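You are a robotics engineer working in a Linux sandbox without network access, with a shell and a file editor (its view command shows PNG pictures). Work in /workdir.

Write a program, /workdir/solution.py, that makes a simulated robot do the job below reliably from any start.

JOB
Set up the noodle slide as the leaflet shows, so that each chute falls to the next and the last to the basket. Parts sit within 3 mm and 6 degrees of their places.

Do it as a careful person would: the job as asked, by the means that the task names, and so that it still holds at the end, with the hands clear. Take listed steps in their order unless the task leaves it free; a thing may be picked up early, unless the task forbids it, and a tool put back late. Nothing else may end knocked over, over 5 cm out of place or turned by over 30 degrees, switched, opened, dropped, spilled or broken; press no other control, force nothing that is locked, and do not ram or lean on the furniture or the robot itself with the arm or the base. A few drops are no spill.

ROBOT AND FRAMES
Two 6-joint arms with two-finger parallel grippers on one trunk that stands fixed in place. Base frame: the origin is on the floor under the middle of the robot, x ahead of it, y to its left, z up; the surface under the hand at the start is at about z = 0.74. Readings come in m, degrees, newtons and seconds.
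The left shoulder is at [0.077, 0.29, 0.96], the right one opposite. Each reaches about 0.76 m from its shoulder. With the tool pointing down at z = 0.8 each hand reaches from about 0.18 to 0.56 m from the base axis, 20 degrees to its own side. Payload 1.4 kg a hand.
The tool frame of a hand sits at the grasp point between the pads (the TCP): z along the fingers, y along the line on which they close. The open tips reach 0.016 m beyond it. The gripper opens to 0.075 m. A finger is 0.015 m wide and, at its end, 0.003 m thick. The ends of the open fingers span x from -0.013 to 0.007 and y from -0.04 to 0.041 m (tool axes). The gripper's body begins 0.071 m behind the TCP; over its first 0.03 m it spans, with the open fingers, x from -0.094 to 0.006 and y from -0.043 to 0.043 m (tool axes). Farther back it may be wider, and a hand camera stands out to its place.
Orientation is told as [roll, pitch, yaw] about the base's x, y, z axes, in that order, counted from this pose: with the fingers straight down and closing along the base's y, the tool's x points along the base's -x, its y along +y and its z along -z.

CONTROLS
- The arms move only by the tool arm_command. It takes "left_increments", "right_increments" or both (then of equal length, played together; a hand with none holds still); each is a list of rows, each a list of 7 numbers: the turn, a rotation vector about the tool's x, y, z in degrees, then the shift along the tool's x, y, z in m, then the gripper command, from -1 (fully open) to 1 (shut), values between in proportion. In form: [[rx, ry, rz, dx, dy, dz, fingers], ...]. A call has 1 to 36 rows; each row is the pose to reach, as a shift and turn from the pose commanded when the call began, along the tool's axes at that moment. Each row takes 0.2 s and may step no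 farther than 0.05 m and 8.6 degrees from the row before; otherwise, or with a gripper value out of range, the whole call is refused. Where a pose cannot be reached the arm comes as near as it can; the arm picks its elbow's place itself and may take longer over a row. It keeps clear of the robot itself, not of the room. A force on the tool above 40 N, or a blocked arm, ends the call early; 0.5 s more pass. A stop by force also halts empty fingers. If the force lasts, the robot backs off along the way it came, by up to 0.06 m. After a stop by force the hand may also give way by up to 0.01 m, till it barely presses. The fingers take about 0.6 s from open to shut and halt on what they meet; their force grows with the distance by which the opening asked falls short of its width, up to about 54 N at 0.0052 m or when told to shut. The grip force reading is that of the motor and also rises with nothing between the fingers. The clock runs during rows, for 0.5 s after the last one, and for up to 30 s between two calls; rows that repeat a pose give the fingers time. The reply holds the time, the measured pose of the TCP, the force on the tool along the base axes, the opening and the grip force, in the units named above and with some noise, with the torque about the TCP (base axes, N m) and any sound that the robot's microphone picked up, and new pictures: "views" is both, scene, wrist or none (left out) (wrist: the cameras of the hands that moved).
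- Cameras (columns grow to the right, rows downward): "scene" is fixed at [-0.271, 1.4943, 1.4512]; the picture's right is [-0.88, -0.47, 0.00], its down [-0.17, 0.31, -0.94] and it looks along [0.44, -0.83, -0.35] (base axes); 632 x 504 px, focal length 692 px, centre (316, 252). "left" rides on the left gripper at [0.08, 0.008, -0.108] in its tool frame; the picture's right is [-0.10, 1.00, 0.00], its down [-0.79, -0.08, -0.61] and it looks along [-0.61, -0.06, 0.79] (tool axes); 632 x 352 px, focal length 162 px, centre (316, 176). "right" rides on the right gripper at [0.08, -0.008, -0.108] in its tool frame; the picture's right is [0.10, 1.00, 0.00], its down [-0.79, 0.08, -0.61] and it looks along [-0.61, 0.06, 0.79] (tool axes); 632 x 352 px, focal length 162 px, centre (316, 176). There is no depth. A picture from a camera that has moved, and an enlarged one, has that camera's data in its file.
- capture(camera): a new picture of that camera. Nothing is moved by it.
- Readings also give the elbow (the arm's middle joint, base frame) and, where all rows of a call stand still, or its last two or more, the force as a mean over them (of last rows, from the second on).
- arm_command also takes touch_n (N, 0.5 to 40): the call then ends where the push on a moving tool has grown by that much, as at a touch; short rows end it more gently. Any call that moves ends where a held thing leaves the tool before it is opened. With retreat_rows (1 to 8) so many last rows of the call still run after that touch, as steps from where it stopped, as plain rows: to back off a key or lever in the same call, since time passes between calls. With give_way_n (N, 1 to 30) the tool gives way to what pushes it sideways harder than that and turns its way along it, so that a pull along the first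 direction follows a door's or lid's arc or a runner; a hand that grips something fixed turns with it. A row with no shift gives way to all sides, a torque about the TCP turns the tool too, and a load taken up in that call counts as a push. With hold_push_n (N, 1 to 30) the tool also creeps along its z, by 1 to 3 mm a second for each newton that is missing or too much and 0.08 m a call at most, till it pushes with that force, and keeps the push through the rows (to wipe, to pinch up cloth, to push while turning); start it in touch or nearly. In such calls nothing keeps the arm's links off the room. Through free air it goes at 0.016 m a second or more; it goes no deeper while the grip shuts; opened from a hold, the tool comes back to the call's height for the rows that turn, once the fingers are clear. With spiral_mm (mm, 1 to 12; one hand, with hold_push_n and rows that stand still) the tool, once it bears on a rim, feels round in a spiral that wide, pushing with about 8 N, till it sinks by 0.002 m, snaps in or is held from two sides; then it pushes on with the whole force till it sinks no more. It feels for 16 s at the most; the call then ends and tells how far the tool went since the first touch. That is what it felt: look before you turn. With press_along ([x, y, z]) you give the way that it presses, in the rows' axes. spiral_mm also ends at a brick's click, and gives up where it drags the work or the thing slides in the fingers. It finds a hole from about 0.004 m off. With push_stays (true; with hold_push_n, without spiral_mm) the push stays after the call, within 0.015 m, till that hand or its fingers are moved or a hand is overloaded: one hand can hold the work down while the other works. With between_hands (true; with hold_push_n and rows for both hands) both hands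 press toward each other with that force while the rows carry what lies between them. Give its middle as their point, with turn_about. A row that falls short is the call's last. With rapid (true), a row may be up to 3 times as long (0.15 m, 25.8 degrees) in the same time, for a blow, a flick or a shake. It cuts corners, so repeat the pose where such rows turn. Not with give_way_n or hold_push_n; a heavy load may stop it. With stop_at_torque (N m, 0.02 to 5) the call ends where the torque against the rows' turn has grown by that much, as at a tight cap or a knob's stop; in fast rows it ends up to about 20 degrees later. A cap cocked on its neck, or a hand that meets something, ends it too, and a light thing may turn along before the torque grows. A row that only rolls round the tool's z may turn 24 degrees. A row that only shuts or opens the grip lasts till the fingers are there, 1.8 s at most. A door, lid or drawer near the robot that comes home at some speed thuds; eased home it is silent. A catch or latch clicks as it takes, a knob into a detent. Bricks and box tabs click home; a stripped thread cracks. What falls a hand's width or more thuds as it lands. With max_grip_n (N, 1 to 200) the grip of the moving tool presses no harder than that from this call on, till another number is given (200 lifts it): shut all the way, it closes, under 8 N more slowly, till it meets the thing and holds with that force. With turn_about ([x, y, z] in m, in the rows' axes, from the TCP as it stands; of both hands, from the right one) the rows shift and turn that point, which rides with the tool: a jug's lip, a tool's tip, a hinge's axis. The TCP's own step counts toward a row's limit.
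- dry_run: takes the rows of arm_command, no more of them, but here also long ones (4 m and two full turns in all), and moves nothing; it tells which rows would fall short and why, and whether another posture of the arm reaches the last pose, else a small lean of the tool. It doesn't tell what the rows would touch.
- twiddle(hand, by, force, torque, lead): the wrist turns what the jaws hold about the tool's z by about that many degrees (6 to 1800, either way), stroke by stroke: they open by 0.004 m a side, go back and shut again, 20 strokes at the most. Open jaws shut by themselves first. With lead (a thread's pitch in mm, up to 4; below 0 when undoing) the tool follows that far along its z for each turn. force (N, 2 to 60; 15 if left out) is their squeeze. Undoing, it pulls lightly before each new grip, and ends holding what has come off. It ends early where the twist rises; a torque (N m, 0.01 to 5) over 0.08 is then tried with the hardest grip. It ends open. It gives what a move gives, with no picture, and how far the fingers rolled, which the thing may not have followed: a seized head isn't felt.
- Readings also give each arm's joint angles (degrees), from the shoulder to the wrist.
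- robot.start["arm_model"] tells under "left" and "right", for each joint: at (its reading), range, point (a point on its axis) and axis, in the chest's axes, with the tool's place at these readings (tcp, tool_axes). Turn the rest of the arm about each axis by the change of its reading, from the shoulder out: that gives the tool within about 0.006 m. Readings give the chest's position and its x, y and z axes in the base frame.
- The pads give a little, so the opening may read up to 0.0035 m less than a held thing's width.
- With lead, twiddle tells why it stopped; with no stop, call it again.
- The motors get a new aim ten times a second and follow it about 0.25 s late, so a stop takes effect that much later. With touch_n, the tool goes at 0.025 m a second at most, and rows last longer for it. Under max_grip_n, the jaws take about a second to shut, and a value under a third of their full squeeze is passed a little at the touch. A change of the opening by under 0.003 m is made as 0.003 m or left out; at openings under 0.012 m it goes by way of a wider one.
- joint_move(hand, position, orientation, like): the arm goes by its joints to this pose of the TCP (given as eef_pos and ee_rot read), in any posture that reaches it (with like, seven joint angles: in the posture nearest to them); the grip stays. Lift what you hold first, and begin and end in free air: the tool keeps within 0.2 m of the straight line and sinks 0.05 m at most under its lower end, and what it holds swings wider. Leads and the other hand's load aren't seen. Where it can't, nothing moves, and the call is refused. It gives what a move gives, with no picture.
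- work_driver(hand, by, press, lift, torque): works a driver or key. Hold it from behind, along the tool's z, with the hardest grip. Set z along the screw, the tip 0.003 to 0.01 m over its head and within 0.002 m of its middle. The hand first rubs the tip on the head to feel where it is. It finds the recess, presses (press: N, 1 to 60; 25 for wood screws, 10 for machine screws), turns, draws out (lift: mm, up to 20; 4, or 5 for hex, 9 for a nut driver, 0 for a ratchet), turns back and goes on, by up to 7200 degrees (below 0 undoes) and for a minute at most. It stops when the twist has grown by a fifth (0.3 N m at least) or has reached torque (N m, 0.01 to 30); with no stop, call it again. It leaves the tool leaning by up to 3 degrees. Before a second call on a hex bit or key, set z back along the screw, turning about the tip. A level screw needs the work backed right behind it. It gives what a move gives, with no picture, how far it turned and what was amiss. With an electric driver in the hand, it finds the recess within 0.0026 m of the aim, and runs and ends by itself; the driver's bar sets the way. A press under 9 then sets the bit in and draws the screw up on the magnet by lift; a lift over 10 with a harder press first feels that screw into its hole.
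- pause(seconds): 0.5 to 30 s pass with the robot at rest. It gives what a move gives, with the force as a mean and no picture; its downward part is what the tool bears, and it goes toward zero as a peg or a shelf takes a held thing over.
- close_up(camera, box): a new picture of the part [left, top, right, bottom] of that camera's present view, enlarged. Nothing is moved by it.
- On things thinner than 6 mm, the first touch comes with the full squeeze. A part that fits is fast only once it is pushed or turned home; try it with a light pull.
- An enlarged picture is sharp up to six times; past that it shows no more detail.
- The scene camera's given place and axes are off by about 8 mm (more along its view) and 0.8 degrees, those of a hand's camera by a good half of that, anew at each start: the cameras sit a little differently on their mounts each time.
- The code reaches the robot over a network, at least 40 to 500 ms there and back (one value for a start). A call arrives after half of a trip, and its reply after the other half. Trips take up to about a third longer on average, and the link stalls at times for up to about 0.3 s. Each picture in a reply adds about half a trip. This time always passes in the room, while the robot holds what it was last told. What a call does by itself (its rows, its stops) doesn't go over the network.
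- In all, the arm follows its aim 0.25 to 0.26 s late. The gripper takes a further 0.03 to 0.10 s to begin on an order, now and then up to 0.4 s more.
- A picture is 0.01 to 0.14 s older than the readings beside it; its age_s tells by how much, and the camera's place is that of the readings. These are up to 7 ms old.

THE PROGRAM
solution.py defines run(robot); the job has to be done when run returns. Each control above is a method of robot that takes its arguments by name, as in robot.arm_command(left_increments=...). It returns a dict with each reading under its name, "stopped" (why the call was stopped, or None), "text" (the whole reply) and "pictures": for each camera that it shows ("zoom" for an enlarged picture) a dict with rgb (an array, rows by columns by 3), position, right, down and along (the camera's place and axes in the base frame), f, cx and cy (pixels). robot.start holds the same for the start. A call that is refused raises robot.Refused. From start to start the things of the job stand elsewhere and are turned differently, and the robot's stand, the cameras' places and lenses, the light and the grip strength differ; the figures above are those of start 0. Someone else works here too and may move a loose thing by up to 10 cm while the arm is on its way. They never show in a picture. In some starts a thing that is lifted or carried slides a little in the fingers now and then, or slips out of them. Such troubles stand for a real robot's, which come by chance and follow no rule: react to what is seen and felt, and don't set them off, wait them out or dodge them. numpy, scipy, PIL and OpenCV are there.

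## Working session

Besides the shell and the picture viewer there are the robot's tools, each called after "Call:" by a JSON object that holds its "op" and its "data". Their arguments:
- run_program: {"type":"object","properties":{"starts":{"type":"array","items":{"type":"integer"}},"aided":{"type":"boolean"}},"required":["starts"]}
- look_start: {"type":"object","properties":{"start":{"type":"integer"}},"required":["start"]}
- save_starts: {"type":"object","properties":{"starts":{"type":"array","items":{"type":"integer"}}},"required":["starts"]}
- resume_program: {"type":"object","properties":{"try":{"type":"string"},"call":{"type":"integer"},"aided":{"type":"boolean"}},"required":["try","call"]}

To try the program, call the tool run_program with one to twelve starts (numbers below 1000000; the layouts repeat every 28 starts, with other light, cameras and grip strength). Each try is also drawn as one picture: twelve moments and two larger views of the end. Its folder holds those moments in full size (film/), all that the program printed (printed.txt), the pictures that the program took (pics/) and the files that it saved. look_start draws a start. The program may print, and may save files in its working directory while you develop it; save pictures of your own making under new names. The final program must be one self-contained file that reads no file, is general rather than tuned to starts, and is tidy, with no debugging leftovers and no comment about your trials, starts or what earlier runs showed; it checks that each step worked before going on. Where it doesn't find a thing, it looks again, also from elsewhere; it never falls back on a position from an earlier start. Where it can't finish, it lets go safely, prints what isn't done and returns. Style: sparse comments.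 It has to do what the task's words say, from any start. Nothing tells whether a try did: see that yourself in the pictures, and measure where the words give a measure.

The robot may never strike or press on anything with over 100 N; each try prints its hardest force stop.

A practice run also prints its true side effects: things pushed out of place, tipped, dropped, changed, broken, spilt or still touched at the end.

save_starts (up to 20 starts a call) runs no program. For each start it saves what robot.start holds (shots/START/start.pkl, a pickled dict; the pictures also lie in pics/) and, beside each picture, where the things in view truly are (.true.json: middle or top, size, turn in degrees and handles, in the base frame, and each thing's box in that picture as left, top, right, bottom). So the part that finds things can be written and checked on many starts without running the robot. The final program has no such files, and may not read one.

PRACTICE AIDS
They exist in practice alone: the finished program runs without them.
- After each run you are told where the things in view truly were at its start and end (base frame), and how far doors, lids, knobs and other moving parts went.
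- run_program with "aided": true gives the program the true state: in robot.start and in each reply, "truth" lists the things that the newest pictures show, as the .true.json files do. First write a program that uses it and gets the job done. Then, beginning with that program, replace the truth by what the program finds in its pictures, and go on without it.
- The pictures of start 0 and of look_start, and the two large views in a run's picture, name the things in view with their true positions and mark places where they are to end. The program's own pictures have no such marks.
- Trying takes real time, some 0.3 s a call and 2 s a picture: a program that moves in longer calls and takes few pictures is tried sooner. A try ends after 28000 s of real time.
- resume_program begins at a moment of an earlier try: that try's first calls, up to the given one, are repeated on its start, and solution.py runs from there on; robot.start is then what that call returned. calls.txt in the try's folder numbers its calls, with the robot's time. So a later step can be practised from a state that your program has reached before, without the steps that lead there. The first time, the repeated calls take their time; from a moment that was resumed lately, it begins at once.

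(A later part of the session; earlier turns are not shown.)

```bash
cd /workdir && cat src/job.py
```

```text
# ----------------------------------------------------------------------- the job

PATIENCE, MOST_SURVEYS = 40, 16
OVERVIEW = [140, 0, 492, 196]
VANTAGES = (0.34, 0.06), (0.47, 0.15), (0.34, 0.26), (0.5, 0.33), (0.34, 0.42), (0.47, 0.51)
GLANCES = (-0.08, 0.08, 0.92, -70, 5), (-0.12, 0, 0.92, 20, 10), (-0.14, 0.03, 0.89, -20, 45), (-0.03, 0.03, 0.9, -10, 30)


class Descent:
    """Takes the load straight down to its seat, a function that tells where that is by what is known now."""
    ERRORS = grid(*[np.linspace(-0.003, 0.003, 13)] * 2, [0])

    def __init__(self, arm, seat, entry, slack):
        self.arm, self.seat, self.entry, self.slack = arm, seat, entry, slack
        self.bias, self.aim, self.entered, self.height, self.runs = np.zeros(6), np.zeros(3), np.zeros(3), 0.0, 0
        self.odds, self.grip = np.exp(-0.5 * (norm(self.ERRORS) / 0.0012) ** 2), arm.held.T

    def miss(self):
        return misfit(self.arm.held.place(), moved(self.seat(), self.aim))

    def aligned(self, leave):
        return norm(self.miss()[:2]) < leave * self.slack and norm(self.miss()[3:]) < leave * rad(3)

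    def move(self, *heights, rest=4):
        tools = [displaced(moved(self.seat(), self.aim + h * EZ), self.bias) @ inv(self.arm.held.T) for h in heights]
        if norm(offset(self.arm.fk(self.arm.solve(tools[-1])) @ self.arm.hand.T @ self.arm.fingers.T, tools[-1])[:3]) > 0.003:
            raise Setback('the place is out of reach')
        self.height = heights[-1]
        self.arm.straight(*tools, pace=0.006, rest=rest)

    def line_up(self, look):
        """Ends just above the rim. The joints stick, so each correction takes a fresh run-up."""
        for n in range(24):
            height, leave = self.entry + (0.0045 if self.runs else 0.01), 0.35 + 0.02 * n
            self.move(height + 0.014, height)
            self.runs += 1
            say('  rehearse', 1000 * height, mmdeg(self.miss()), self.aligned(leave), self.arm.force)  #DBG
            if look and self.runs > 1 and self.aligned(leave + 0.3):
                look()
                look = None
            error = self.miss() - np.r_[height * EZ, 0, 0, 0]
            if norm(error[:3]) > 0.012:
                raise Setback('the hand does not come to the place')
            if self.runs > 1 and self.aligned(leave) and self.miss()[2] > self.entry + 0.0005:
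                while self.aligned(leave + 0.15) and self.miss()[2] > self.entry + 0.002 + 0.0002 * n and self.height > self.entry - 0.004:
                    self.move(self.height - 0.003, rest=3)
                    say('  creep', 1000 * self.height, mmdeg(self.miss()), self.arm.force)  #DBG
                if self.aligned(leave + 0.15):
                    return
            self.bias -= error * max(1 / self.runs, 0.35, min(norm(error[:2]) / 0.004, 0.8))

    def press(self, push):
        """Goes down till home or held up."""
        lag, self.entered = self.miss()[2] - self.height, self.miss()[:3] * (EX + EY) + self.aim
        self.grip = self.arm.held.T
        while self.miss()[2] > 0.0005 and self.miss()[2] - self.height < lag + push:
            lag = min(lag, self.miss()[2] - self.height)
            self.move(self.height - 0.003, rest=2)
            say('  step', 1000 * self.height, mmdeg(self.miss()), self.arm.force)  #DBG
            if norm(self.miss()[:2]) > self.slack + (0.001 if self.miss()[2] > self.entry - 0.003 else 0.0025):
                break

    def inside(self):
        """Whether even the highest point of the load's foot is well past the rim."""
        kind = self.arm.held.kind
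        left = self.miss()[2] + norm(self.miss()[3:5]) * (0.005 if kind.pegged else kind.shape.high[1])
        say('  pressed', mmdeg(self.miss()), 1000 * left)  #DBG
        return left < self.entry - 0.004

    def back_off(self):
        """After coming down on the rim: aims at where the opening is now likeliest to be."""
        part = self.arm.held
        raised = np.cross(EZ, misfit(part.place(), part.parent.place() @ self.grip)[3:]) * (not part.kind.pegged)
        say('  BLOCKED', 1000 * self.entered[:2], deg(raised[:2]))  #DBG
        self.move(self.entry + 0.015)
        self.odds *= 1 - 0.95 * self.chance(self.entered)
        if norm(raised) > rad(2):
            self.odds *= 0.05 + ramp((self.entered + self.ERRORS) @ unit(raised), 0, self.slack)
        self.aim = self.ERRORS[(self.chance(self.ERRORS[:, None]) @ self.odds).argmax()]

    def chance(self, d):
        """Of going in when this far off, for each error that the measurement may have."""
        return ramp(norm(d + self.ERRORS), 1.4 * self.slack, 0.3 * self.slack)


class Job:
    def __init__(self, robot):
        self.belief, self.rng = Belief(), np.random.default_rng(0)
        self.arms = [Arm(robot, side, self.belief) for side in ('left', 'right')]
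        self.arms[0].other, self.arms[1].other = self.arms[::-1]
        camera = Body(camera_of(robot.start['pictures']['scene']))
        self.scene = Eye(robot, 'scene', self.belief.add(camera, spread([0.008, 0.008, 0.015], 0.8)))
        self.base, self.slots = Part(BASE, np.eye(4)), leaflet_steps()
        self.things, self.shunned, self.surveys, self.stop, self.origin = [], [], 0, None, None
        self.stale, self.fresh, self.lost, self.checked, self.tries, self.watcher = True, False, False, False, 0, None

    def solids(self, without=None):
        return FURNITURE + [block for thing in self.things if thing is not without for block in thing.solids()]

    def fitted(self):
        return [slot.part for slot in self.slots if slot.part]

    def loose(self):
        return [thing for thing in self.things if thing.kind in STOCK and thing.parent is None]

    def support(self, slot):
        return slot.on.part if slot.on else self.base

    def seat(self, slot):
        """Where the slot is now; the way round is taken from the base, for its support may have gone in turned."""
        T, home = self.support(slot).place(), self.base.place() @ (slot.on.home if slot.on else np.eye(4))
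        turned_back = T @ self.support(slot).kind.turns
        return turned_back[norm(offset(home, turned_back)[:, 3:]).argmin()] @ slot.T

    def go(self, arm, goal):
        self.dismiss()
        if np.abs(arm.other.q - arm.other.parking).max() > rad(8):
            self.travel(arm.other, arm.other.parking)
        self.travel(arm, goal)

    def travel(self, arm, goal):
        solids = self.solids(arm.held) + arm.other.bulk(arm.other.q, 0.04)
        for margin in 0.022, 0.014, 0.007:
            path = route(arm, goal, max(arm.width, arm.opening), solids, margin, self.rng)
            if path is not None:
                say('  go', arm.side, len(path), margin, where(arm.fk(goal)))  #DBG
                return arm.follow(*path[:, None])
        raise Setback('no clear way')

    def watch(self, arm, seat):
        """Lets the idle hand look on while this one fits its load."""
        for q in lookouts(arm, seat, self.scene.camera.T[:3, 3], self.solids(arm.held))[:9:4]:
            with contextlib.suppress(Setback):
                arm.other.opening = NARROW
                self.travel(arm.other, q)
                self.watcher = arm.other
                return

    def dismiss(self):
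        watcher, self.watcher = self.watcher, None
        if watcher:
            self.travel(watcher, watcher.parking)

    def park(self):
        self.dismiss()
        for arm in self.arms:
            self.travel(arm, arm.parking)

    def vantage(self, arm, p, heading, lean):
        """Takes the camera to look from about there; False if that cannot be done."""
        q = arm.ik(pose(hand_axes(rad(heading), rad(lean + np.arange(0, 45, 3))), np.add(p, np.outer([0, 0.04, 0.08], EZ))[:, None]))
        q = q[arm.margin(q) > rad(6)]
        q = q[gaps(arm, q, OPEN, self.solids()) > 0.025] if len(q) else q
        if len(q):
            arm.opening = OPEN
            self.go(arm, q[0])
        return len(q) > 0

    def scene_view(self, points):
        self.belief.loosen(self.scene.camera, spread(0.0003, 0.02))
        picture = self.scene.picture(self.scene.whole.box_round(points))
        return View(picture, self.scene.camera, self.scene.whole.grey, self.arms[0].outside + self.arms[1].outside)

    def hand_views(self, arm, points):
        return [a.view(points) for a in (arm, self.watcher) if a]

    def all_views(self, arm, points):
        return self.hand_views(arm, points) + [self.scene_view(points)]

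    def look(self, views, sought, reaches):
        self.belief.fit(views, self.things, sought, reaches)
        snap(self, views, sought)  #DBG

    # ---- getting the bearings

    def find_base(self, view):
        blue = likeness(view.smooth, view.grey)[..., BLUE] > 0.6
        labels, count = ndimage.label(ndimage.binary_opening(blue, np.ones((3, 3))))
        before, tries = self.belief.save(), []
        for label in 1 + np.argsort(-np.bincount(labels.ravel())[1:])[:2]:
            points = view.on_level(np.argwhere(labels == label)[:, ::-1], TABLE + 0.015)
            middle, _, angle = cv2.minAreaRect(points[:, :2].astype(np.float32))
            for turn in range(4):
                self.base.T = upright((*middle, TABLE), rad(angle + 90 * turn))
                self.belief.add(self.base, spread([0.03, 0.03, 0.0002], [0.03, 0.03, 8]))
                self.belief.fit([view], [self.base] + self.fitted(), [self.base], (60, 30, 12, 4))
                tries.append((self.base.match * (self.base.seen > 150), self.belief.save()))
                self.belief.restore(before)
        match, best = max(tries + [(0, before)], key=lambda t: t[0])
        say('base', [round(t[0], 2) for t in tries])  #DBG
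        self.belief.restore(best if match > 0.7 else before)
        return match > 0.7

    def calibrate(self):
        """Learns the errors of joints and cameras by looking at the base from several sides."""
        for arm in self.arms:
            for x, y in (0.33, 0.1), (0.3, 0), (0.38, 0.2):
                self.vantage(arm, (x, y * arm.sign, 1.01), -20 * arm.sign, 15)
                if self.things or self.find_base(arm.view(box=[105, 0, 527, 234])):
                    break
            else:
                raise Setback('the base is not to be seen')
            self.things = [self.base]
            self.look([arm.view(self.base.corners(0.03))], [self.base], (60, 30, 12, 4))
            x, y = self.base.T[:2, 3]
            for dx, dy, z, heading, lean in GLANCES:
                if self.vantage(arm, (x + dx, y + dy * arm.sign, z), heading * arm.sign, lean):
                    self.look([arm.view(self.base.corners(0.02))], [self.base], (40, 16, 6, 3))
            view = arm.view(apply(arm.tool, CORNERS * (0.01, 0.05, 0.02)))
            view.screen = []
            self.belief.fit([view], [arm.fingers], [arm.fingers], (24, 10, 4))
            say('calibrated', arm.side, self.base.match, arm.fingers.match, deg(arm.joints.error), where(self.base.T))  #DBG
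            self.vantage(arm, (0.34, 0.06 * arm.sign, 1.01), 0, 15)

    def check_base(self):
        self.park()
        before = self.belief.save()
        self.belief.loosen(self.base, spread([0.002, 0.002, 0], [0, 0, 0.5]))
        self.look([self.scene_view(self.base.corners(0.05))], [self.base], (60, 24, 10, 4))
        say('scene', self.base.match, self.base.seen, where(self.base.T))  #DBG
        if self.base.match < 0.6:
            self.belief.restore(before)
            self.find_base(self.scene_view(self.base.corners(0.12)))
        self.lost = False

    def look_round(self, vantages):
        """Views from above, each with a camera of its own that stays where it was."""
        self.check_base()
        views = []
        for arm in self.arms:
            for x, y in vantages + self.rng.uniform((-0.07, -0.03), 0.03, (len(vantages), 2)) * (self.surveys > 0):
                if self.vantage(arm, (x, y * arm.sign, 1.01), 0, 15):
                    views.append(arm.view(box=OVERVIEW))
                    self.look(views[-1:], [self.base], (16, 8, 3))
                    views[-1].camera = self.belief.freeze(arm.eye.camera)
                    views[-1].screen = [Body(inv(arm.eye.camera.T), b.shape, views[-1].camera) for b in (arm.hand, arm.fingers)]
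            self.travel(arm, arm.parking)
        self.forget(*self.loose())
        self.review(views + [self.scene_view(np.r_[self.base.corners(0.08), self.base.corners() + 0.26 * EZ])])
        self.belief.drop(*[view.camera for view in views])
        return views

    def survey(self):
        """Finds the trays, the leaflet and all parts that are not in place."""
        survey = Survey(self.look_round(VANTAGES), (0.2, -0.75), (0.85, 0.8))
        self.things = [thing for thing in self.things if thing.kind not in FIXTURES]
        for kind in FIXTURES + (CHUTE, POST, CUP, BASKET, PUMP, SPOUT, DISH, RISER):
            missing = STOCK.get(kind, 1) - sum(thing.kind is kind for thing in self.things)
            find(survey, self.things, kind, missing, 0.6 if self.surveys % 2 == 0 else 0.5)
        self.surveys, self.stale, self.fresh = self.surveys + 1, False, True

    def forget(self, *parts):
        self.belief.drop(*parts)
        self.things = [thing for thing in self.things if thing not in parts]

    def lose(self, arm):
        self.forget(arm.held)
        arm.held, self.stale = None, True

    def seated(self, slot, part):
        """Whether the part has gone home; if so, it is from now on taken to ride on its support."""
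        homes = self.seat(slot) @ part.kind.turns
        home = homes[norm(offset(homes, part.place())[:, 3:]).argmin()]
        d = offset(home, part.place())
        say('  seated?', slot.name, mmdeg(d), part.match, part.seen, true_of(part, self.base))  #DBG
        if norm(d[:2]) > 0.005 or d[2] > 0.0028 or norm(d[3:5]) > part.kind.play[3] + rad(4) or abs(d[5]) > rad(8) and not part.kind.round:
            return False
        if part.kind is SPOUT:  #DBG
            say('  riser leans', mmdeg(offset(slot.on.part.home, slot.on.part.T)))  #DBG
        self.belief.hang(part, self.support(slot))
        part.home = inv(part.parent.place()) @ home
        return True

    def rest(self, *parts, wobble=np.inf):
        """Parts that have gone home keep within the play of their places."""
        for part in parts:
            play = np.minimum(part.kind.play, [1, 1, 1, wobble, wobble, 1])
            part.T = nudge(part.home, np.clip(offset(part.home, part.T), -play, play))
            self.belief.add(part, np.diag(0.6 * play) ** 2)

    def take_stock(self, slot, views):
        """Looks for a part in or on a slot; False if there is none."""
        seat = self.seat(slot)
        doubt = level_doubt(seat, [0.001, 0.001, 0.002], [1.5, 1.5, 2]) + spread(0, np.r_[deg(slot.kind.play[3:5]) / 2, 0])
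        snug = doubt * np.outer(*[[1, 1, 0.2, 1, 1, 1]] * 2)
        part = settle(views, self.things, Part(slot.kind, seat), [seat], snug, (16, 8, 4))
        proud = settle(views, self.things, Part(slot.kind, seat), moved(seat, np.outer([0.25, 0.6, 1], slot.kind.entry * EZ)), doubt, (16, 8, 4))
< truncated lines 290-358 >
...          raise Setback('the %s has been moved' % other.kind.name)

    def pick(self, arm, part, g):
        kind = part.kind
        arm.opening = kind.openings[g]
        self.go(arm, arm.solve(part.T @ kind.grasps[g] @ shift(z=-BACK)))
        before, view, saved = part.T, arm.view(part.corners(0.015)), self.belief.save()
        self.belief.loosen(part, level_doubt(part.T, [0.0015, 0.0015, 0.0008], 0.3))
        self.look([view], [part], (24, 10, 4))
        if part.match < 0.7:
            other, doubt = Part(kind, before), level_doubt(before, 0.004, 4)
            others = [t for t in self.things if t is not part]
            cast_about([view], others + [other], other, doubt, 60)
            say('  wide', part.match, part.detail)  #DBG
            if settle([view], others, other, [other.T], doubt, (10, 4)).detail > part.detail + 0.05:
                self.belief.restore(saved)
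                part.T = other.T
                self.belief.add(part, doubt)
                self.look([view], [part], (6, 3))
        change, tool = offset(before, part.T), part.T @ kind.grasps[g]
        say('  close', part.match, part.seen, mmdeg(change), where(part.T), true_of(part, self.base))  #DBG
        if part.match < 0.5:
            self.shunned.append((arm, before @ kind.grasps[g]))
            self.belief.restore(saved)
            self.belief.drop(part)
            raise Setback('the %s is not seen clearly' % kind.name)
        if norm(change[:3]) > 0.007 or norm(change[3:]) > rad(5):
            return
        self.shunned.append((arm, tool))
        near = tool @ shift(z=-0.025)
        arm.straight(near, pace=0.012, rest=3)
        bias = -misfit(arm.tool, near)
        for _ in range(3):
            arm.straight(displaced(tool, bias), pace=0.006, rest=3)
            miss = misfit(arm.tool, tool)
            say('  reach', mmdeg(bias), mmdeg(miss))  #DBG
            if norm(miss[:3]) < 0.002:
                break
            bias -= 0.7 * miss
        arm.grip(0, kind.force)
        say('  width', 1000 * arm.width, 1000 * kind.widths[g])  #DBG
        if abs(arm.width - kind.widths[g]) > 0.005 or arm.width < 0.0006:
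            arm.grip(kind.openings[g])
            self.belief.drop(part)
            raise Setback('the %s is not in the fingers' % kind.name)
        arm.held, arm.held_width, self.origin, self.fresh, self.tries = part, arm.width, part.T, False, 0
        self.belief.hang(part, arm.fingers)
        self.belief.loosen(part, felt_at(part.T, spread([0.0008, 0.002, 0.0005], [2, 0.7, 2])))
        before = part.T
        self.look([arm.view(part.corners(0.005))], [part], (20, 10, 4))
        say('  gripped', part.match, mmdeg(offset(inv(before), inv(part.T))), sd(self.belief.doubt_of(part, arm.fingers)))  #DBG
        arm.straight(moved(displaced(tool, bias), (kind.entry + LIFT) * EZ), pace=0.008, rest=0)

    def check_hold(self, arm, view):
        """Finds the load anew if it has slid in the fingers."""
        part, tries = arm.held, []
        before, pixels = part.T, view.project(part.corners())
        slide = level_doubt(part.place(), [0.001, 0.001, 0.003], 0) + felt_at(part.T, spread([0.002, 0.0003, 0.002], [1.5, 5, 1.5]))
        down = np.r_[-part.place()[2, :3], 0, 0, 0]
        if Outline(view, part, self.things).rim.sum() < 25:
            say('  blind')  #DBG
            return self.belief.loosen(part, slide)
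        for n, reach in enumerate([0, 24, 70] + [40] * 24):
            if n > 2:
                if max(t[1] for t in tries) > 0.75:
                    break
                part.step(self.rng.multivariate_normal(down * self.rng.uniform(0, 0.022), 2 * slide))
            if reach:
                cast_about([view], self.things, part, slide * (reach / 35) ** 2, reach)
            fit([view], self.things, [part], [part], slide / 4, (8, 4) if reach else (4, 3))
            slid = norm(view.project(part.corners()) - pixels).mean() / view.f * 0.13 > 0.001
            tries.append((part.detail - 0.05 * (reach > 0), part.match, slid, part.T))
            part.T = before
        _, match, slid, after = max(tries, key=lambda t: t[0])
        say('  in hand', np.array([t[0] for t in tries[:3]]), len(tries), match, 'SLID' * int(slid), mmdeg(offset(inv(before), inv(after))))  #DBG
        if match < 0.3:
            snap(self, [view], [part])  #DBG
            if arm.width < min(0.004, arm.held_width / 2):
                self.lose(arm)
            raise Setback('the %s is not to be seen in the fingers' % part.kind.name)
        part.T = after if slid else before
        self.belief.loosen(part, slide * (1 if slid else 0.05))

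    def measure(self, arm, seat, supports, first=False):
        """Measures the load against its place, with the hand's camera and the scene's."""
        part = arm.held
        points = np.r_[part.corners(0.006), apply(seat, CORNERS * 0.025)]
        views = self.all_views(arm, points) + (self.hand_views(arm, self.base.corners(0.01)) if first else [])
        self.belief.loosen(self.base, spread([0.0003, 0.0003, 0], [0, 0, 0.1]))
        self.check_hold(arm, views[0])
        saved = self.belief.save()
        for reaches in (24, 10, 5, 3), (80, 30, 12, 4):
            self.look(views, [part] + supports, reaches)
            say('  measured', *['%.2f/%d' % (b.match, b.seen) for b in [part] + supports], sd(self.belief.doubt_of(part, supports[0])), true_of(part, self.base))  #DBG
            if all(body.seen < 100 or body.match > 0.4 for body in supports):
                return
            self.belief.restore(saved)
        self.stale = self.lost = True
        raise Setback('the place of the %s is not where it was' % part.kind.name)

    def shaken(self, arm, supports, wobble=rad(0.5)):
        """Allows for what a touch may have shifted. With no weight on it, even the riser stands upright."""
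        self.belief.loosen(arm.hand, spread(0.001, 0.3))
        self.belief.loosen(self.base, spread([0.001, 0.001, 0], [0, 0, 0.3]))
        self.rest(*supports[:-1], wobble=wobble)

    def insert(self, arm, seat, supports):
        part = arm.held
        descent = Descent(arm, seat, part.kind.entry, part.kind.slack)
        self.rest(*supports[:-1], wobble=rad(0.5))
        self.watch(arm, seat())
        self.measure(arm, seat(), supports, first=True)
        for _ in range(6):
            descent.line_up(lambda: self.measure(arm, seat(), supports))
            descent.press(0.006 if part.kind.pegged else 0.004)
            self.check_hold(arm, arm.view(part.corners(0.006)))
            if descent.inside():
                self.shaken(arm, supports)
                self.measure(arm, seat(), supports)
                if descent.inside():
                    return
            descent.back_off()
            self.shaken(arm, supports)
        raise Setback('the %s does not go in' % part.kind.name)

    def rock(self, arm, slot, opening):
        """The spout's weight tips the riser in its socket unless that has been rocked back first; even then it may."""
        part, riser = arm.held, self.support(slot)
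        riser.T = riser.home
        seat, foot = self.seat(slot), apply(riser.place(), PEG_HEIGHT / 1000 * EZ)
        droop = pose(about(EY, rad(3)))
        tool = moved(seat, (misfit(part.place(), seat)[2] + 0.001) * EZ) @ droop @ inv(part.T)
        others = [thing for thing in self.things if thing not in (part, riser)]

        def tipped(T, angle):
            R = about(seat[:3, 1], rad(angle))
            return pose(R, foot - R @ foot) @ T

        arm.straight(arm.tool, pace=0.003, rest=2)
        for n in range(7):
            arm.ease(tipped(tool, -6), 0.003)
            arm.ease(tipped(tool, -2.5), 0.002)
            arm.straight(tipped(arm.target, 1.8), pace=0.002, rest=2)
            arm.creep(moved(tool, 0.001 * (1, 2, 0)[n % 3] * seat[:3, 0]), seat[:3, 0])
            say('  rocked', mmdeg(offset(seat, part.place())), arm.force)  #DBG
            arm.grip(opening, rows=16)
            views = self.all_views(arm, part.corners(0.02))
            free = settle(views, others, Part(SPOUT, seat), [tipped(seat, angle) @ droop for angle in (0, 1.5, 3)],
                          spread([0.003, 0.003, 0.001], 2), (20, 10, 4))
            say('  let go', free.match, free.detail, mmdeg(offset(seat, free.T)), true_of(riser, self.base))  #DBG
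            if norm(misfit(free.T, seat)[:2]) < 0.0025 + 0.0005 * n or free.match < 0.5 or n == 6:
                return
            arm.ease(free.T @ inv(part.T), 0.0015)
            arm.grip(0, SPOUT.force)
            if abs(arm.width - arm.held_width) > 0.004:
                return

    def set_down(self, arm, spot):
        descent = Descent(arm, spot, 0.0045, 0.01)
        self.check_hold(arm, arm.view(arm.held.corners(0.006)))
        descent.line_up(None)
        descent.press(0.003)

    def put(self, arm, slot, aside=False):
        """Takes the load to its slot or its planned stop; failing that, to any free place."""
        part, kind = arm.held, arm.held.kind
        solids, openings = self.solids(part), np.minimum(arm.held_width + np.array([0.019, 0.011]), OPEN)
        lay_flat = apply(self.origin, part.shape.points)[:, 2].min() < TABLE + 0.008 and kind is not RISER
        choices = [lambda: [self.stop], lambda: [self.origin] * int(lay_flat),
                   lambda: spots(part, self.things, kind.rests[:kind is not RISER]), lambda: spots(part, self.things, kind.rests[1:]),
                   lambda: spots(part, self.things, [kind.resting(hand_axes(0, rad(20)) @ part.T[:3, :3])])]
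        for stops in (choice() for choice in choices[aside:]):
            if stops:
                seats = np.array([self.seat(slot) if stop is None else stop for stop in stops])[:, None] @ kind.turns
                tools = (seats @ inv(part.T)).reshape(-1, 4, 4)
                costs = np.array([rate(arm, tools, np.full(len(tools), o), kind.entry, solids) for o in openings]) + [[0], [2]]
                costs += 0.3 * norm(np.nan_to_num(arm.ik(tools))[:, 4:])
                if np.isfinite(costs.min()):
                    break
        else:
            raise Setback('nowhere to put the %s' % kind.name)
        o, n, k = np.unravel_index(costs.argmin(), (2,) + seats.shape[:2])
        stop = stops[n]
        say('put', slot.name, 'slot' if stop is None else where(stop), costs.min())  #DBG

        def seat():
            return (self.seat(slot) if stop is None else stop) @ kind.turns[k]

        self.go(arm, arm.solve(moved(seat(), (kind.entry + LIFT) * EZ) @ inv(part.T)))
        if stop is None:
            self.insert(arm, seat, self.support(slot).chain())
            if kind is SPOUT:
                self.rock(arm, slot, openings[o])
        else:
            self.set_down(arm, seat)
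        left_at = part.place()
        arm.grip(openings[o])
        arm.held = None
        self.belief.drop(part)
        part.parent, part.T = None, left_at if stop is None else seat()
        arm.straight(arm.tool @ shift(z=-BACK), pace=0.012)
        if stop is None:
            self.confirm(arm, slot, part)

    def confirm(self, arm, slot, part):
        points, supports = part.corners(0.02), self.support(slot).chain()
        views = self.all_views(arm, points)
        self.shaken(arm, supports, np.inf)
        self.look(views, supports, (40, 16, 8, 4))
        self.forget(part)
        if not self.take_stock(slot, views):
            self.things.append(part)
        self.shunned = []
        if not slot.part:
            raise Setback('the %s is not seated' % part.kind.name)

    def advance(self, slot):
        self.checked = False
        for arm in self.arms:
            if arm.held:
                self.tries += 1
                if self.lost and self.tries < 3:
                    return self.check_base()
                return self.put(arm, slot, aside=self.lost or self.tries > (8 if slot.kind is RISER else 3))
        if self.stale:
            return self.survey()
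        parts = [part for part in self.loose() if part.kind is slot.kind]
        astray = [part for part in parts if level_at(part.corners(), [self.base]) > TABLE and part.corners()[:, 2].min() > TABLE + 0.004]
        cost, stage = plan(self.arms, self.things, astray or parts, self.seat(slot), self.shunned)
        stage = stage or parts and make_room(self.arms, self.things, parts, self.seat(slot))
        if not stage:
            raise Setback('no %s within reach' % slot.kind.name)
        part, arm, g, self.stop = stage
        say('PICK' if part in self.belief.bodies else '  aim', self.slots.index(slot), slot.name, arm.side, cost, where(part.T), 'lean', deg(np.arccos(-0.9999 * (part.T @ part.kind.grasps[g])[2, 2])), 1000 * part.kind.widths[g], self.stop is not None and where(self.stop))  #DBG
        if part in self.belief.bodies:
            self.pick(arm, part, g)
        else:
            self.inspect(arm, part)

    def recover(self):
        """Gets the hands clear; with nothing in them, everything is looked at anew."""
        for arm in self.arms:
            if arm.held and abs(arm.width - arm.held_width) > min(0.005, arm.held_width / 2):
                self.lose(arm)
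        self.stale = self.stale or not any(arm.held for arm in self.arms)
        for arm in self.arms:
            if gaps(arm, arm.q[None], arm.width, self.solids(arm.held), arm.held)[0] < 0.005:
                arm.straight(moved(arm.tool, LIFT * EZ) if arm.held else arm.tool @ shift(z=-BACK), pace=0.008)

    def work(self):
        setbacks, troubled = 0, False
        while setbacks < PATIENCE and self.surveys < MOST_SURVEYS:
            slot = next((slot for slot in self.slots if not slot.part), None)
            try:
                if troubled:
                    troubled = False
                    self.recover()
                elif not self.things:
                    self.calibrate()
                elif slot:
                    self.advance(slot)
                elif not self.checked:
                    self.look_round(VANTAGES[:3])
                    self.checked = True
                else:
                    return
            except (Setback, ValueError, IndexError) as why:
                say('SETBACK', why, '' if isinstance(why, Setback) else __import__('traceback').format_exc())  #DBG
                setbacks, troubled = setbacks + 1, True
        self.let_go(slot)
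        print('Not in place:', ', '.join(slot.name for slot in self.slots if not slot.part))

    def let_go(self, slot):
        for arm in sorted(self.arms, key=lambda arm: not arm.held) * 3:
            with contextlib.suppress(Setback):
                self.recover()
                if arm.held:
                    self.put(arm, slot, aside=True)
                self.dismiss()
                self.travel(arm, arm.parking)


def run(robot):
    Job(robot).work()
```

```bash
cd /workdir && sed -n 283,362p src/job.py
```

```text
    def take_stock(self, slot, views):
        """Looks for a part in or on a slot; False if there is none."""
        seat = self.seat(slot)
        doubt = level_doubt(seat, [0.001, 0.001, 0.002], [1.5, 1.5, 2]) + spread(0, np.r_[deg(slot.kind.play[3:5]) / 2, 0])
        snug = doubt * np.outer(*[[1, 1, 0.2, 1, 1, 1]] * 2)
        part = settle(views, self.things, Part(slot.kind, seat), [seat], snug, (16, 8, 4))
        proud = settle(views, self.things, Part(slot.kind, seat), moved(seat, np.outer([0.25, 0.6, 1], slot.kind.entry * EZ)), doubt, (16, 8, 4))
        say('  snug/proud', part.detail, proud.detail, mmdeg(offset(seat, proud.T)))  #DBG
        part, doubt = (proud, doubt) if proud.detail > part.detail + 0.03 else (part, snug)
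        say('  stock', slot.name, part.match, part.seen)  #DBG
        if part.match < 0.5 or part.seen < 40:
            return False
        self.things.append(self.belief.add(part, doubt))
        self.look(views, [part] + self.support(slot).chain(), (5, 3))
        signs = [socket_shows(view, self.things, part) for view in views] if slot.kind is PUMP else [0]
        say('  socket', signs) if slot.kind is PUMP else None  #DBG
        if max(signs) <= 0 and min(signs) < 0:
            self.belief.drop(part)
        elif self.seated(slot, part):
            self.rest(part)
            slot.part = part
        return True

    def review(self, views):
        """Goes through the slots, from the bottom up, to see which are filled."""
        for part in self.fitted():
            self.belief.loosen(part, spread([0.0005, 0.0005, 0.001], 1))
        self.look(views, [self.base] + self.fitted(), (10, 6, 3))
        for slot in self.slots:
            if slot.part and (slot.on and not slot.on.part or slot.part.seen > 60 and slot.part.match < 0.35 or not self.seated(slot, slot.part)):
                say('GONE', slot.name, slot.part.match, slot.part.seen)  #DBG
                self.forget(slot.part)
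                slot.part, self.stale = None, True
        self.rest(*self.fitted())
        for slot in self.slots:
            if not slot.part and self.support(slot):
                self.take_stock(slot, views)

    # ---- handling

    def inspect(self, arm, part):
        """Measures a part from above, and sees whether its neighbours are still where they were."""
        centre = apply(part.T, part.shape.middle)
        way = unit((centre - arm.root) * (1, 1, 0))
        above = np.r_[centre[:2], max(part.corners()[:, 2].max() + 0.07, TABLE + 0.14)]
        if not any(self.vantage(arm, above - back * way + rise * EZ, deg(math.atan2(way[1], way[0])), 0)
                   for back, rise in ((0.02, 0), (0.08, 0), (0.05, 0.1), (0.15, 0.05), (0.22, 0.1))):
            raise Setback('the %s cannot be looked at' % part.kind.name)
        before, starts, view = part.T, lookalikes(part), arm.view(part.corners(0.03))
        doubt = level_doubt(before, [0.005, 0.005, 0.0012], [1, 1, 6]) + spread(0, [0, 0, 8])
        settle([view], self.things, part, starts, doubt, (40, 20, 8, 4))
        if part.match < 0.85:
            say('  tight', part.match, part.detail)  #DBG
            starts, doubt = [part.T] + list(starts), doubt + level_doubt(before, [0.01, 0.01, 0.004], 0)
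            starts = [cast_about([view], self.things, part, doubt, 90) for part.T in starts]
            settle([view], self.things, part, starts, doubt, (10, 4))
        if part.match < 0.85:
            say('  wide', part.match, part.detail)  #DBG
            leaning = tumble([view], self.things, part)
            doubt = doubt if leaning is None else leaning
        say('  inspect', part.match, part.seen, mmdeg(offset(before, part.T)), where(part.T), true_of(part, self.base))  #DBG
        if part.match < 0.5 or norm(apply(part.T, part.shape.middle) - centre) > 0.035:
            snap(self, [view], [part])  #DBG
            part.T = before
            raise Setback('the %s is not where it was' % part.kind.name)
        self.belief.add(part, doubt)
        self.look([view], [part], (6, 3))
        near = [other for other in self.loose() if other is not part and norm((other.T - part.T)[:2, 3]) < 0.17]
        if near and not self.fresh:
            view = arm.view(np.concatenate([other.corners(0.01) for other in near]))
            for other in near:
                copy = settle([view], [t for t in self.things if t is not other], Part(other.kind, other.T), [other.T],
                              level_doubt(other.T, [0.004, 0.004, 0.001], [1, 1, 5]), (16, 8, 4))
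                say('  near', other.kind.name, copy.match, copy.seen)  #DBG
                if copy.seen > 50 and copy.match < 0.35:
                    raise Setback('the %s has been moved' % other.kind.name)

    def pick(self, arm, part, g):
        kind = part.kind
        arm.opening = kind.openings[g]
```

```bash
cd /workdir && cat src/seek.py
```

```text
# ------------------------------------------------------------- finding things

def sharpness(difference, level):
    contrast = difference / (6 + 0.07 * level)
    return contrast ** 2 / (1 + contrast ** 2)


class Survey:
    """Several views laid over each other on level planes: where edges and paints agree, something stands."""
    CELL, LAYER, BINS, TOP = 0.0025, 0.006, 8, 0.09

    def __init__(self, views, low, high):
        self.views, self.layers = views, {}
        self.cells = np.stack(np.meshgrid(*[np.arange(a, b, self.CELL) for a, b in zip(low, high)], indexing='ij'), -1)
        self.size = self.cells.shape[:2]
        self.likeness, self.clear = [likeness(v.smooth, v.grey) for v in views], []
        for view in views:
            clear = np.ones(view.rgb.shape[:2], np.float32)
            for body in view.screen:
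                for triangle in view.project(apply(body.place(), body.shape.tris)):
                    cv2.fillConvexPoly(clear, triangle.astype(np.int32), 0)
            self.clear.append(cv2.erode(clear, np.ones((9, 9)), borderValue=0))

    def showing(self, part):
        return [view for view in self.views if view.inside(view.project(apply(part.T, part.shape.middle)), -60)]

    def sights(self, z):
        """For each view: the block of cells it shows at this height, their pixels, and how much it counts there."""
        points = np.dstack([self.cells, np.full(self.size, z)])
        for k, view in enumerate(self.views):
            pixels, eye = view.project(points).astype(np.float32), view.camera.place()[:3, 3]
            weight = cv2.remap(self.clear[k], pixels, None, cv2.INTER_NEAREST) * ramp(norm(points - eye), 0.75, 0.3)
            for block in ndimage.find_objects((weight > 0).astype(int)):
                yield k, block, points[block], np.ascontiguousarray(pixels[block]), weight[block].astype(np.float32)

    def layer(self, n):
        """Maps of edges in each direction, then of each paint; from 0 to 255."""
        if n not in self.layers:
            total, count = np.zeros(self.size + (self.BINS + PAINTS,), np.float32), np.full(self.size, 0.02, np.float32)
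            turn = np.arange(self.BINS) * math.pi / self.BINS
            for k, block, _, pixels, weight in self.sights(TABLE + n * self.LAYER):
                rgb = cv2.remap(self.views[k].smooth, pixels, None, cv2.INTER_LINEAR, borderMode=cv2.BORDER_REPLICATE)
                gx, gy = (cv2.Sobel(rgb, -1, *order, scale=0.25) for order in ((0, 1), (1, 0)))
                way = np.arctan2(2 * (gx * gy).sum(2), (gx * gx - gy * gy).sum(2)) / 2
                steep = norm(np.hypot(gx, gy))
                edges = sharpness(steep, rgb.mean(2))[..., None] * np.cos(way[..., None] - turn, dtype=np.float32) ** 12
                edges = cv2.dilate(edges * (steep > 0.6 * cv2.dilate(steep, np.ones((3, 3))))[..., None], np.ones((3, 3)))
                paints = self.likeness[k][tuple(np.clip(pixels + 0.5, 0, self.views[k].size - 1).astype(int).T[::-1])].swapaxes(0, 1)
                paints[..., OTHER] = np.minimum(edges[..., :3].max(2), edges[..., 3:6].max(2))
                total[block] += weight[..., None] * np.dstack([np.maximum(edges - 0.5 * np.roll(edges, self.BINS // 2, 2), 0), paints])
                count[block] += weight
            self.layers[n] = np.ascontiguousarray(np.moveaxis(255 * total / count[..., None], 2, 0), np.uint8)
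        return self.layers[n]

    def gather(self, points, channels, level):
        """The mean of the maps at these offsets from every cell."""
        total, (w, h) = np.zeros(self.size, np.uint16), self.size
        for (i, j), z, channel in zip(np.round(points[:, :2] / self.CELL).astype(int), points[:, 2], channels):
            if abs(i) < w and abs(j) < h:
                maps = self.layer(round((level + z - TABLE) / self.LAYER))[:, max(i, 0):w + min(i, 0), max(j, 0):h + min(j, 0)]
                total[max(-i, 0):w + min(-i, 0), max(-j, 0):h + min(-j, 0)] += maps[channel].max(0)
        return total / np.float32(255 * len(points))

    def scores(self, kind, rest, level):
        """How well the thing's outline from above and its paint suit each cell, for some yaws."""
        above = View(dict(rgb=np.zeros((400, 400, 3)), f=2000, cx=200, cy=200), Body(pose(np.diag([1, -1, -1]), 3 * EZ)), None)
        body = Body(rest, kind.shape)
        outline = Outline(above, body, [body], 3)
        rim, core = apply(rest, outline.P), apply(rest, kind.core)
        some = np.flatnonzero(outline.rim & (rim[:, 2] < self.TOP))
        some, core = some[::len(some) // 80 + 1], core[core[:, 2] < self.TOP]
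        rim, core, ways = rim[some], core[::len(core) // 40 + 1], np.arctan2(-outline.normal[some, 1], outline.normal[some, 0])
        span = np.diff(kind.yaws)[0] / (len(kind.turns) if abs(rest[2, 2]) > 0.99 else 1)
        yaws = kind.yaws[0] + np.linspace(0, span, int(span * norm(rim[:, :2]).max() / 0.006) + 2)[:-1]
        paints = [[self.BINS + p for p in kind.paints]] * len(core)
        for yaw in yaws:
            bins = np.round((ways + yaw) * self.BINS / math.pi).astype(int)[:, None] % self.BINS
            R = about(EZ, yaw)
            yield yaw, self.gather(rim @ R.T, bins, level) * self.gather(core @ R.T, paints, level)

    def poles(self, radius, level):
        """How much each cell looks like the foot of a white pole."""
        total, count = np.zeros(self.size, np.float32), np.full(self.size, 3, np.float32)
        for z in np.arange(0.03, 0.18, 0.025):
            for k, block, points, _, weight in self.sights(level + z):
                view = self.views[k]
                across = unit(np.cross(points - view.camera.place()[:3, 3], EZ))
                inner, outer = (radius - 0.002) * across, (radius + 0.002) * across
                a, b, c, d, middle, above = (
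                    cv2.remap(view.smooth, view.project(points + step).astype(np.float32), None, cv2.INTER_LINEAR)
                    for step in (-outer, -inner, inner, outer, 0, 0.012 * EZ))
                sides = np.minimum(sharpness(norm(a - b), b.mean(2)), sharpness(norm(d - c), c.mean(2)))
                even = 1 - sharpness(norm(middle - above), middle.mean(2))
                pole = sides * even * likeness(middle, view.grey)[..., WHITE] * ramp(np.minimum(b, c).mean(2) / (middle.mean(2) + 1), 0.3, 0.6)
                total[block] += weight * cv2.dilate(pole, np.ones((3, 3)))
                count[block] += weight
        yield 0.0, total / count

    def guesses(self, kind, rest, level):
        """The likeliest places, each with a score and its likeliest poses."""
        standing = kind is RISER and rest[2, 2] > 0.9
        yaws, scores = zip(*(self.poles(kind.shape.high[0], level) if standing else self.scores(kind, rest, level)))
        scores = ndimage.gaussian_filter(np.array(scores), (0, 0.7, 0.7))
        best = scores.max(0)
        peaks = np.argwhere((best == ndimage.maximum_filter(best, 9)) & (best > 0.1))
        for i, j in peaks[np.argsort(-best[tuple(peaks.T)])[:80]]:
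            near = scores[:, max(i - 4, 0):i + 5, max(j - 4, 0):j + 5]
            by_yaw = near.max((1, 2))
            tops = np.flatnonzero((by_yaw == ndimage.maximum_filter(by_yaw, 5, mode='wrap')) & (by_yaw > 0.7 * best[i, j]))
            tops = tops[np.argsort(-by_yaw[tops])[:2]]
            cells = [np.unravel_index(near[k].argmax(), near.shape[1:]) + np.maximum((i - 4, j - 4), 0) for k in tops]
            yield best[i, j], [upright((*self.cells[tuple(c)], level), yaws[k]) @ rest for k, c in zip(tops, cells)]


def level_at(points, things):
    """The height of the highest floor under these points."""
    return TABLE + max([t.kind.floor for t in things
                        if (np.abs(apply(inv(t.T), points)[..., :2]) < t.shape.high[:2]).all(-1).any()] + [0])


def overlap(part, things):
    points = apply(part.place(), part.kind.core)
    return max([np.mean(distance(points, block) < (-0.005 if thing.kind in FIXTURES[:2] else 0.001))
                for thing in things if thing is not part for block in thing.solids()] + [0])


def socket_shows(view, things, pump):
    """From -1 to 1: whether the pump's top is plain round a dark middle; 0 if it is hidden anyway."""
    spots = grid(np.linspace(-0.017, 0.017, 25), np.linspace(-0.022, 0.022, 31), [PUMP_HEIGHT / 1000])
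    X, aside = apply(inv(view.camera.place()) @ pump.place(), spots), np.abs(spots[:, :2]).max(1)
    pixels = view.pixels(X)
    seen = view.inside(pixels, 2) & (view.trace(view.rays(pixels), things)[0] > X[:, 2] - 0.001)
    if seen.mean() < 0.5 or seen[aside < 0.0045].mean() < 0.5:
        return 0
    light = np.log(8 + view.smooth[tuple(np.round(pixels[seen]).astype(int).T[::-1])].mean(1))
    middle, face = light[aside[seen] < 0.0045], light[aside[seen] > 0.008]
    dark, blotchy = np.median(face) - np.percentile(middle, 30), np.median(face) - np.percentile(face, 2.5)
    return 2 * ramp(dark - 1.8 * blotchy, 0, 0.25) - 1


def settle(views, things, part, starts, doubt, reaches):
    """Moves a part to the best fit from several starts."""
    tries, bodies = [], [t for t in things if t is not part] + [part]
    for part.T in starts:
        fit(views, bodies, [part], [part], doubt, reaches)
        worth = part.detail
        if part.kind is CHUTE:  # tilted, a chute looks much like itself end for end
            worth -= 0.3 * min(tilt_of(part.T), rad(10))
        if part.kind is PUMP and len(views) == 1:
            worth += 0.2 * socket_shows(views[0], bodies, part)
        tries.append((worth, dict(vars(part))))
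    vars(part).update(max(tries, key=lambda t: t[0])[1])
    return part


def lookalikes(part):
    """Poses that a rough look may have mistaken for the part's."""
    kind, poses = part.kind, part.T @ upright((0, 0, 0), rad([0, 30, -30] if len(part.kind.turns) == 4 else [0]))
    if kind is CHUTE:
        poses, foot = [part.T, part.T @ END_FOR_END], apply(part.T, TROUGH[:3, 3]) - TROUGH[:3, 3]
        return poses + [upright(foot, yaw_of(T)) for T in poses if tilt_of(part.T) < rad(20)]
    if kind is RISER and tilt_of(part.T) > rad(30):
        return [part.T @ shift(z=z) for z in (0, 0.02, -0.02, 0.04, -0.04)]
    flips = {PUMP: [90, 180, 270], POST: [180] * int(tilt_of(part.T) > rad(30))}.get(kind, [])
    return [T @ shift(z=0.025) @ pose(about(EX, rad(angle))) @ shift(z=-0.025) for angle in [0] + flips for T in poses]


def tumble(views, things, part):
    """Tries a part as leaning on something. Gives the doubt that goes with that, if it then suits the views better."""
    before, floor = dict(vars(part)), apply(part.T, part.shape.points)[:, 2].min()
    place, doubt = np.r_[apply(part.T, part.shape.middle)[:2], floor], level_doubt(part.T, [0.008, 0.008, 0.005], [12, 12, 15])
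    tips = rot(np.r_[grid(*[[-0.35, 0, 0.35]] * 2, [0]), grid(*[[-0.12, 0.12]] * 2, [0])])
    settle(views, things, part, [moved(part.kind.resting(R @ part.T[:3, :3]), place) for R in tips], doubt, (20, 10, 5, 3))
    if part.detail > before['detail'] + 0.06 and apply(part.T, part.shape.points)[:, 2].min() > TABLE - 0.005:
        return doubt
    vars(part).update(before)


def candidates(survey, things, kind, rest, height, tilt, most):
    """Parts fitted at the likeliest places. Any long edge looks like a lying riser, so each edge gets only one try."""
    tried, slender = [], kind is RISER and rest[2, 2] < 0.9
    for score, starts in survey.guesses(kind, rest, height):
        part = Part(kind, starts[0])
        centre, leaning = apply(part.T, kind.shape.middle), tilt > 5
        level = height if leaning else level_at(centre if kind in STOCK else apply(part.T, kind.core), things)
        starts = [moved(T, (level - height) * EZ) for T in starts]
        part.T = starts[0]
        free = overlap(part, things + tried if slender else things) < (0.3 if leaning else 0.1)
        if free and abs(level - height) < 0.01 and (level == TABLE or kind in STOCK) and len(tried) < most + 20 * slender:
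            doubt = level_doubt(part.T, [0.006, 0.006, 0.006 if leaning else 0.002], [tilt, tilt, 15])
            tried.append(settle(survey.showing(part), things, part, starts, doubt, (10, 5, 3)))
    return tried


def find(survey, things, kind, count, enough):
    """Adds up to `count` things of a kind; it is sought lying in other ways, on the base or leaning only if need be."""
    found, parts, loose = [], [], kind in STOCK

    def accept(least):
        parts.sort(key=lambda part: -part.match)
        for part in parts:
            if len(found) < count and part.match > least and part.seen > 30 and part not in found and overlap(part, found) < 0.1:
                found.append(part)

    for rests, height, tilt in ((kind.rests[:1], 0.003, 1.5), (kind.rests[1:], 0.003, 1.5),
                                (kind.rests * loose, BASE.floor, 1.5), (kind.leanings() * loose, 0.004, 12)):
        if len(found) < count:
            parts += [part for rest in rests
                      for part in candidates(survey, things + found, kind, rest, TABLE + height, tilt, count - len(found) + 3)]
            accept(0.75)
    if len(found) < count and loose:
        for part in [part for part in parts if part not in found and overlap(part, found) < 0.1][:count - len(found) + 3]:
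            tumble(survey.showing(part), things + found, part)
    accept(enough)
    say('find', kind.name, *['%.2f%s%s' % (p.match, where(p.T), '*' * (p in found)) for p in parts[:count + 2] if p.match > 0.4])  #DBG
    things += found
```

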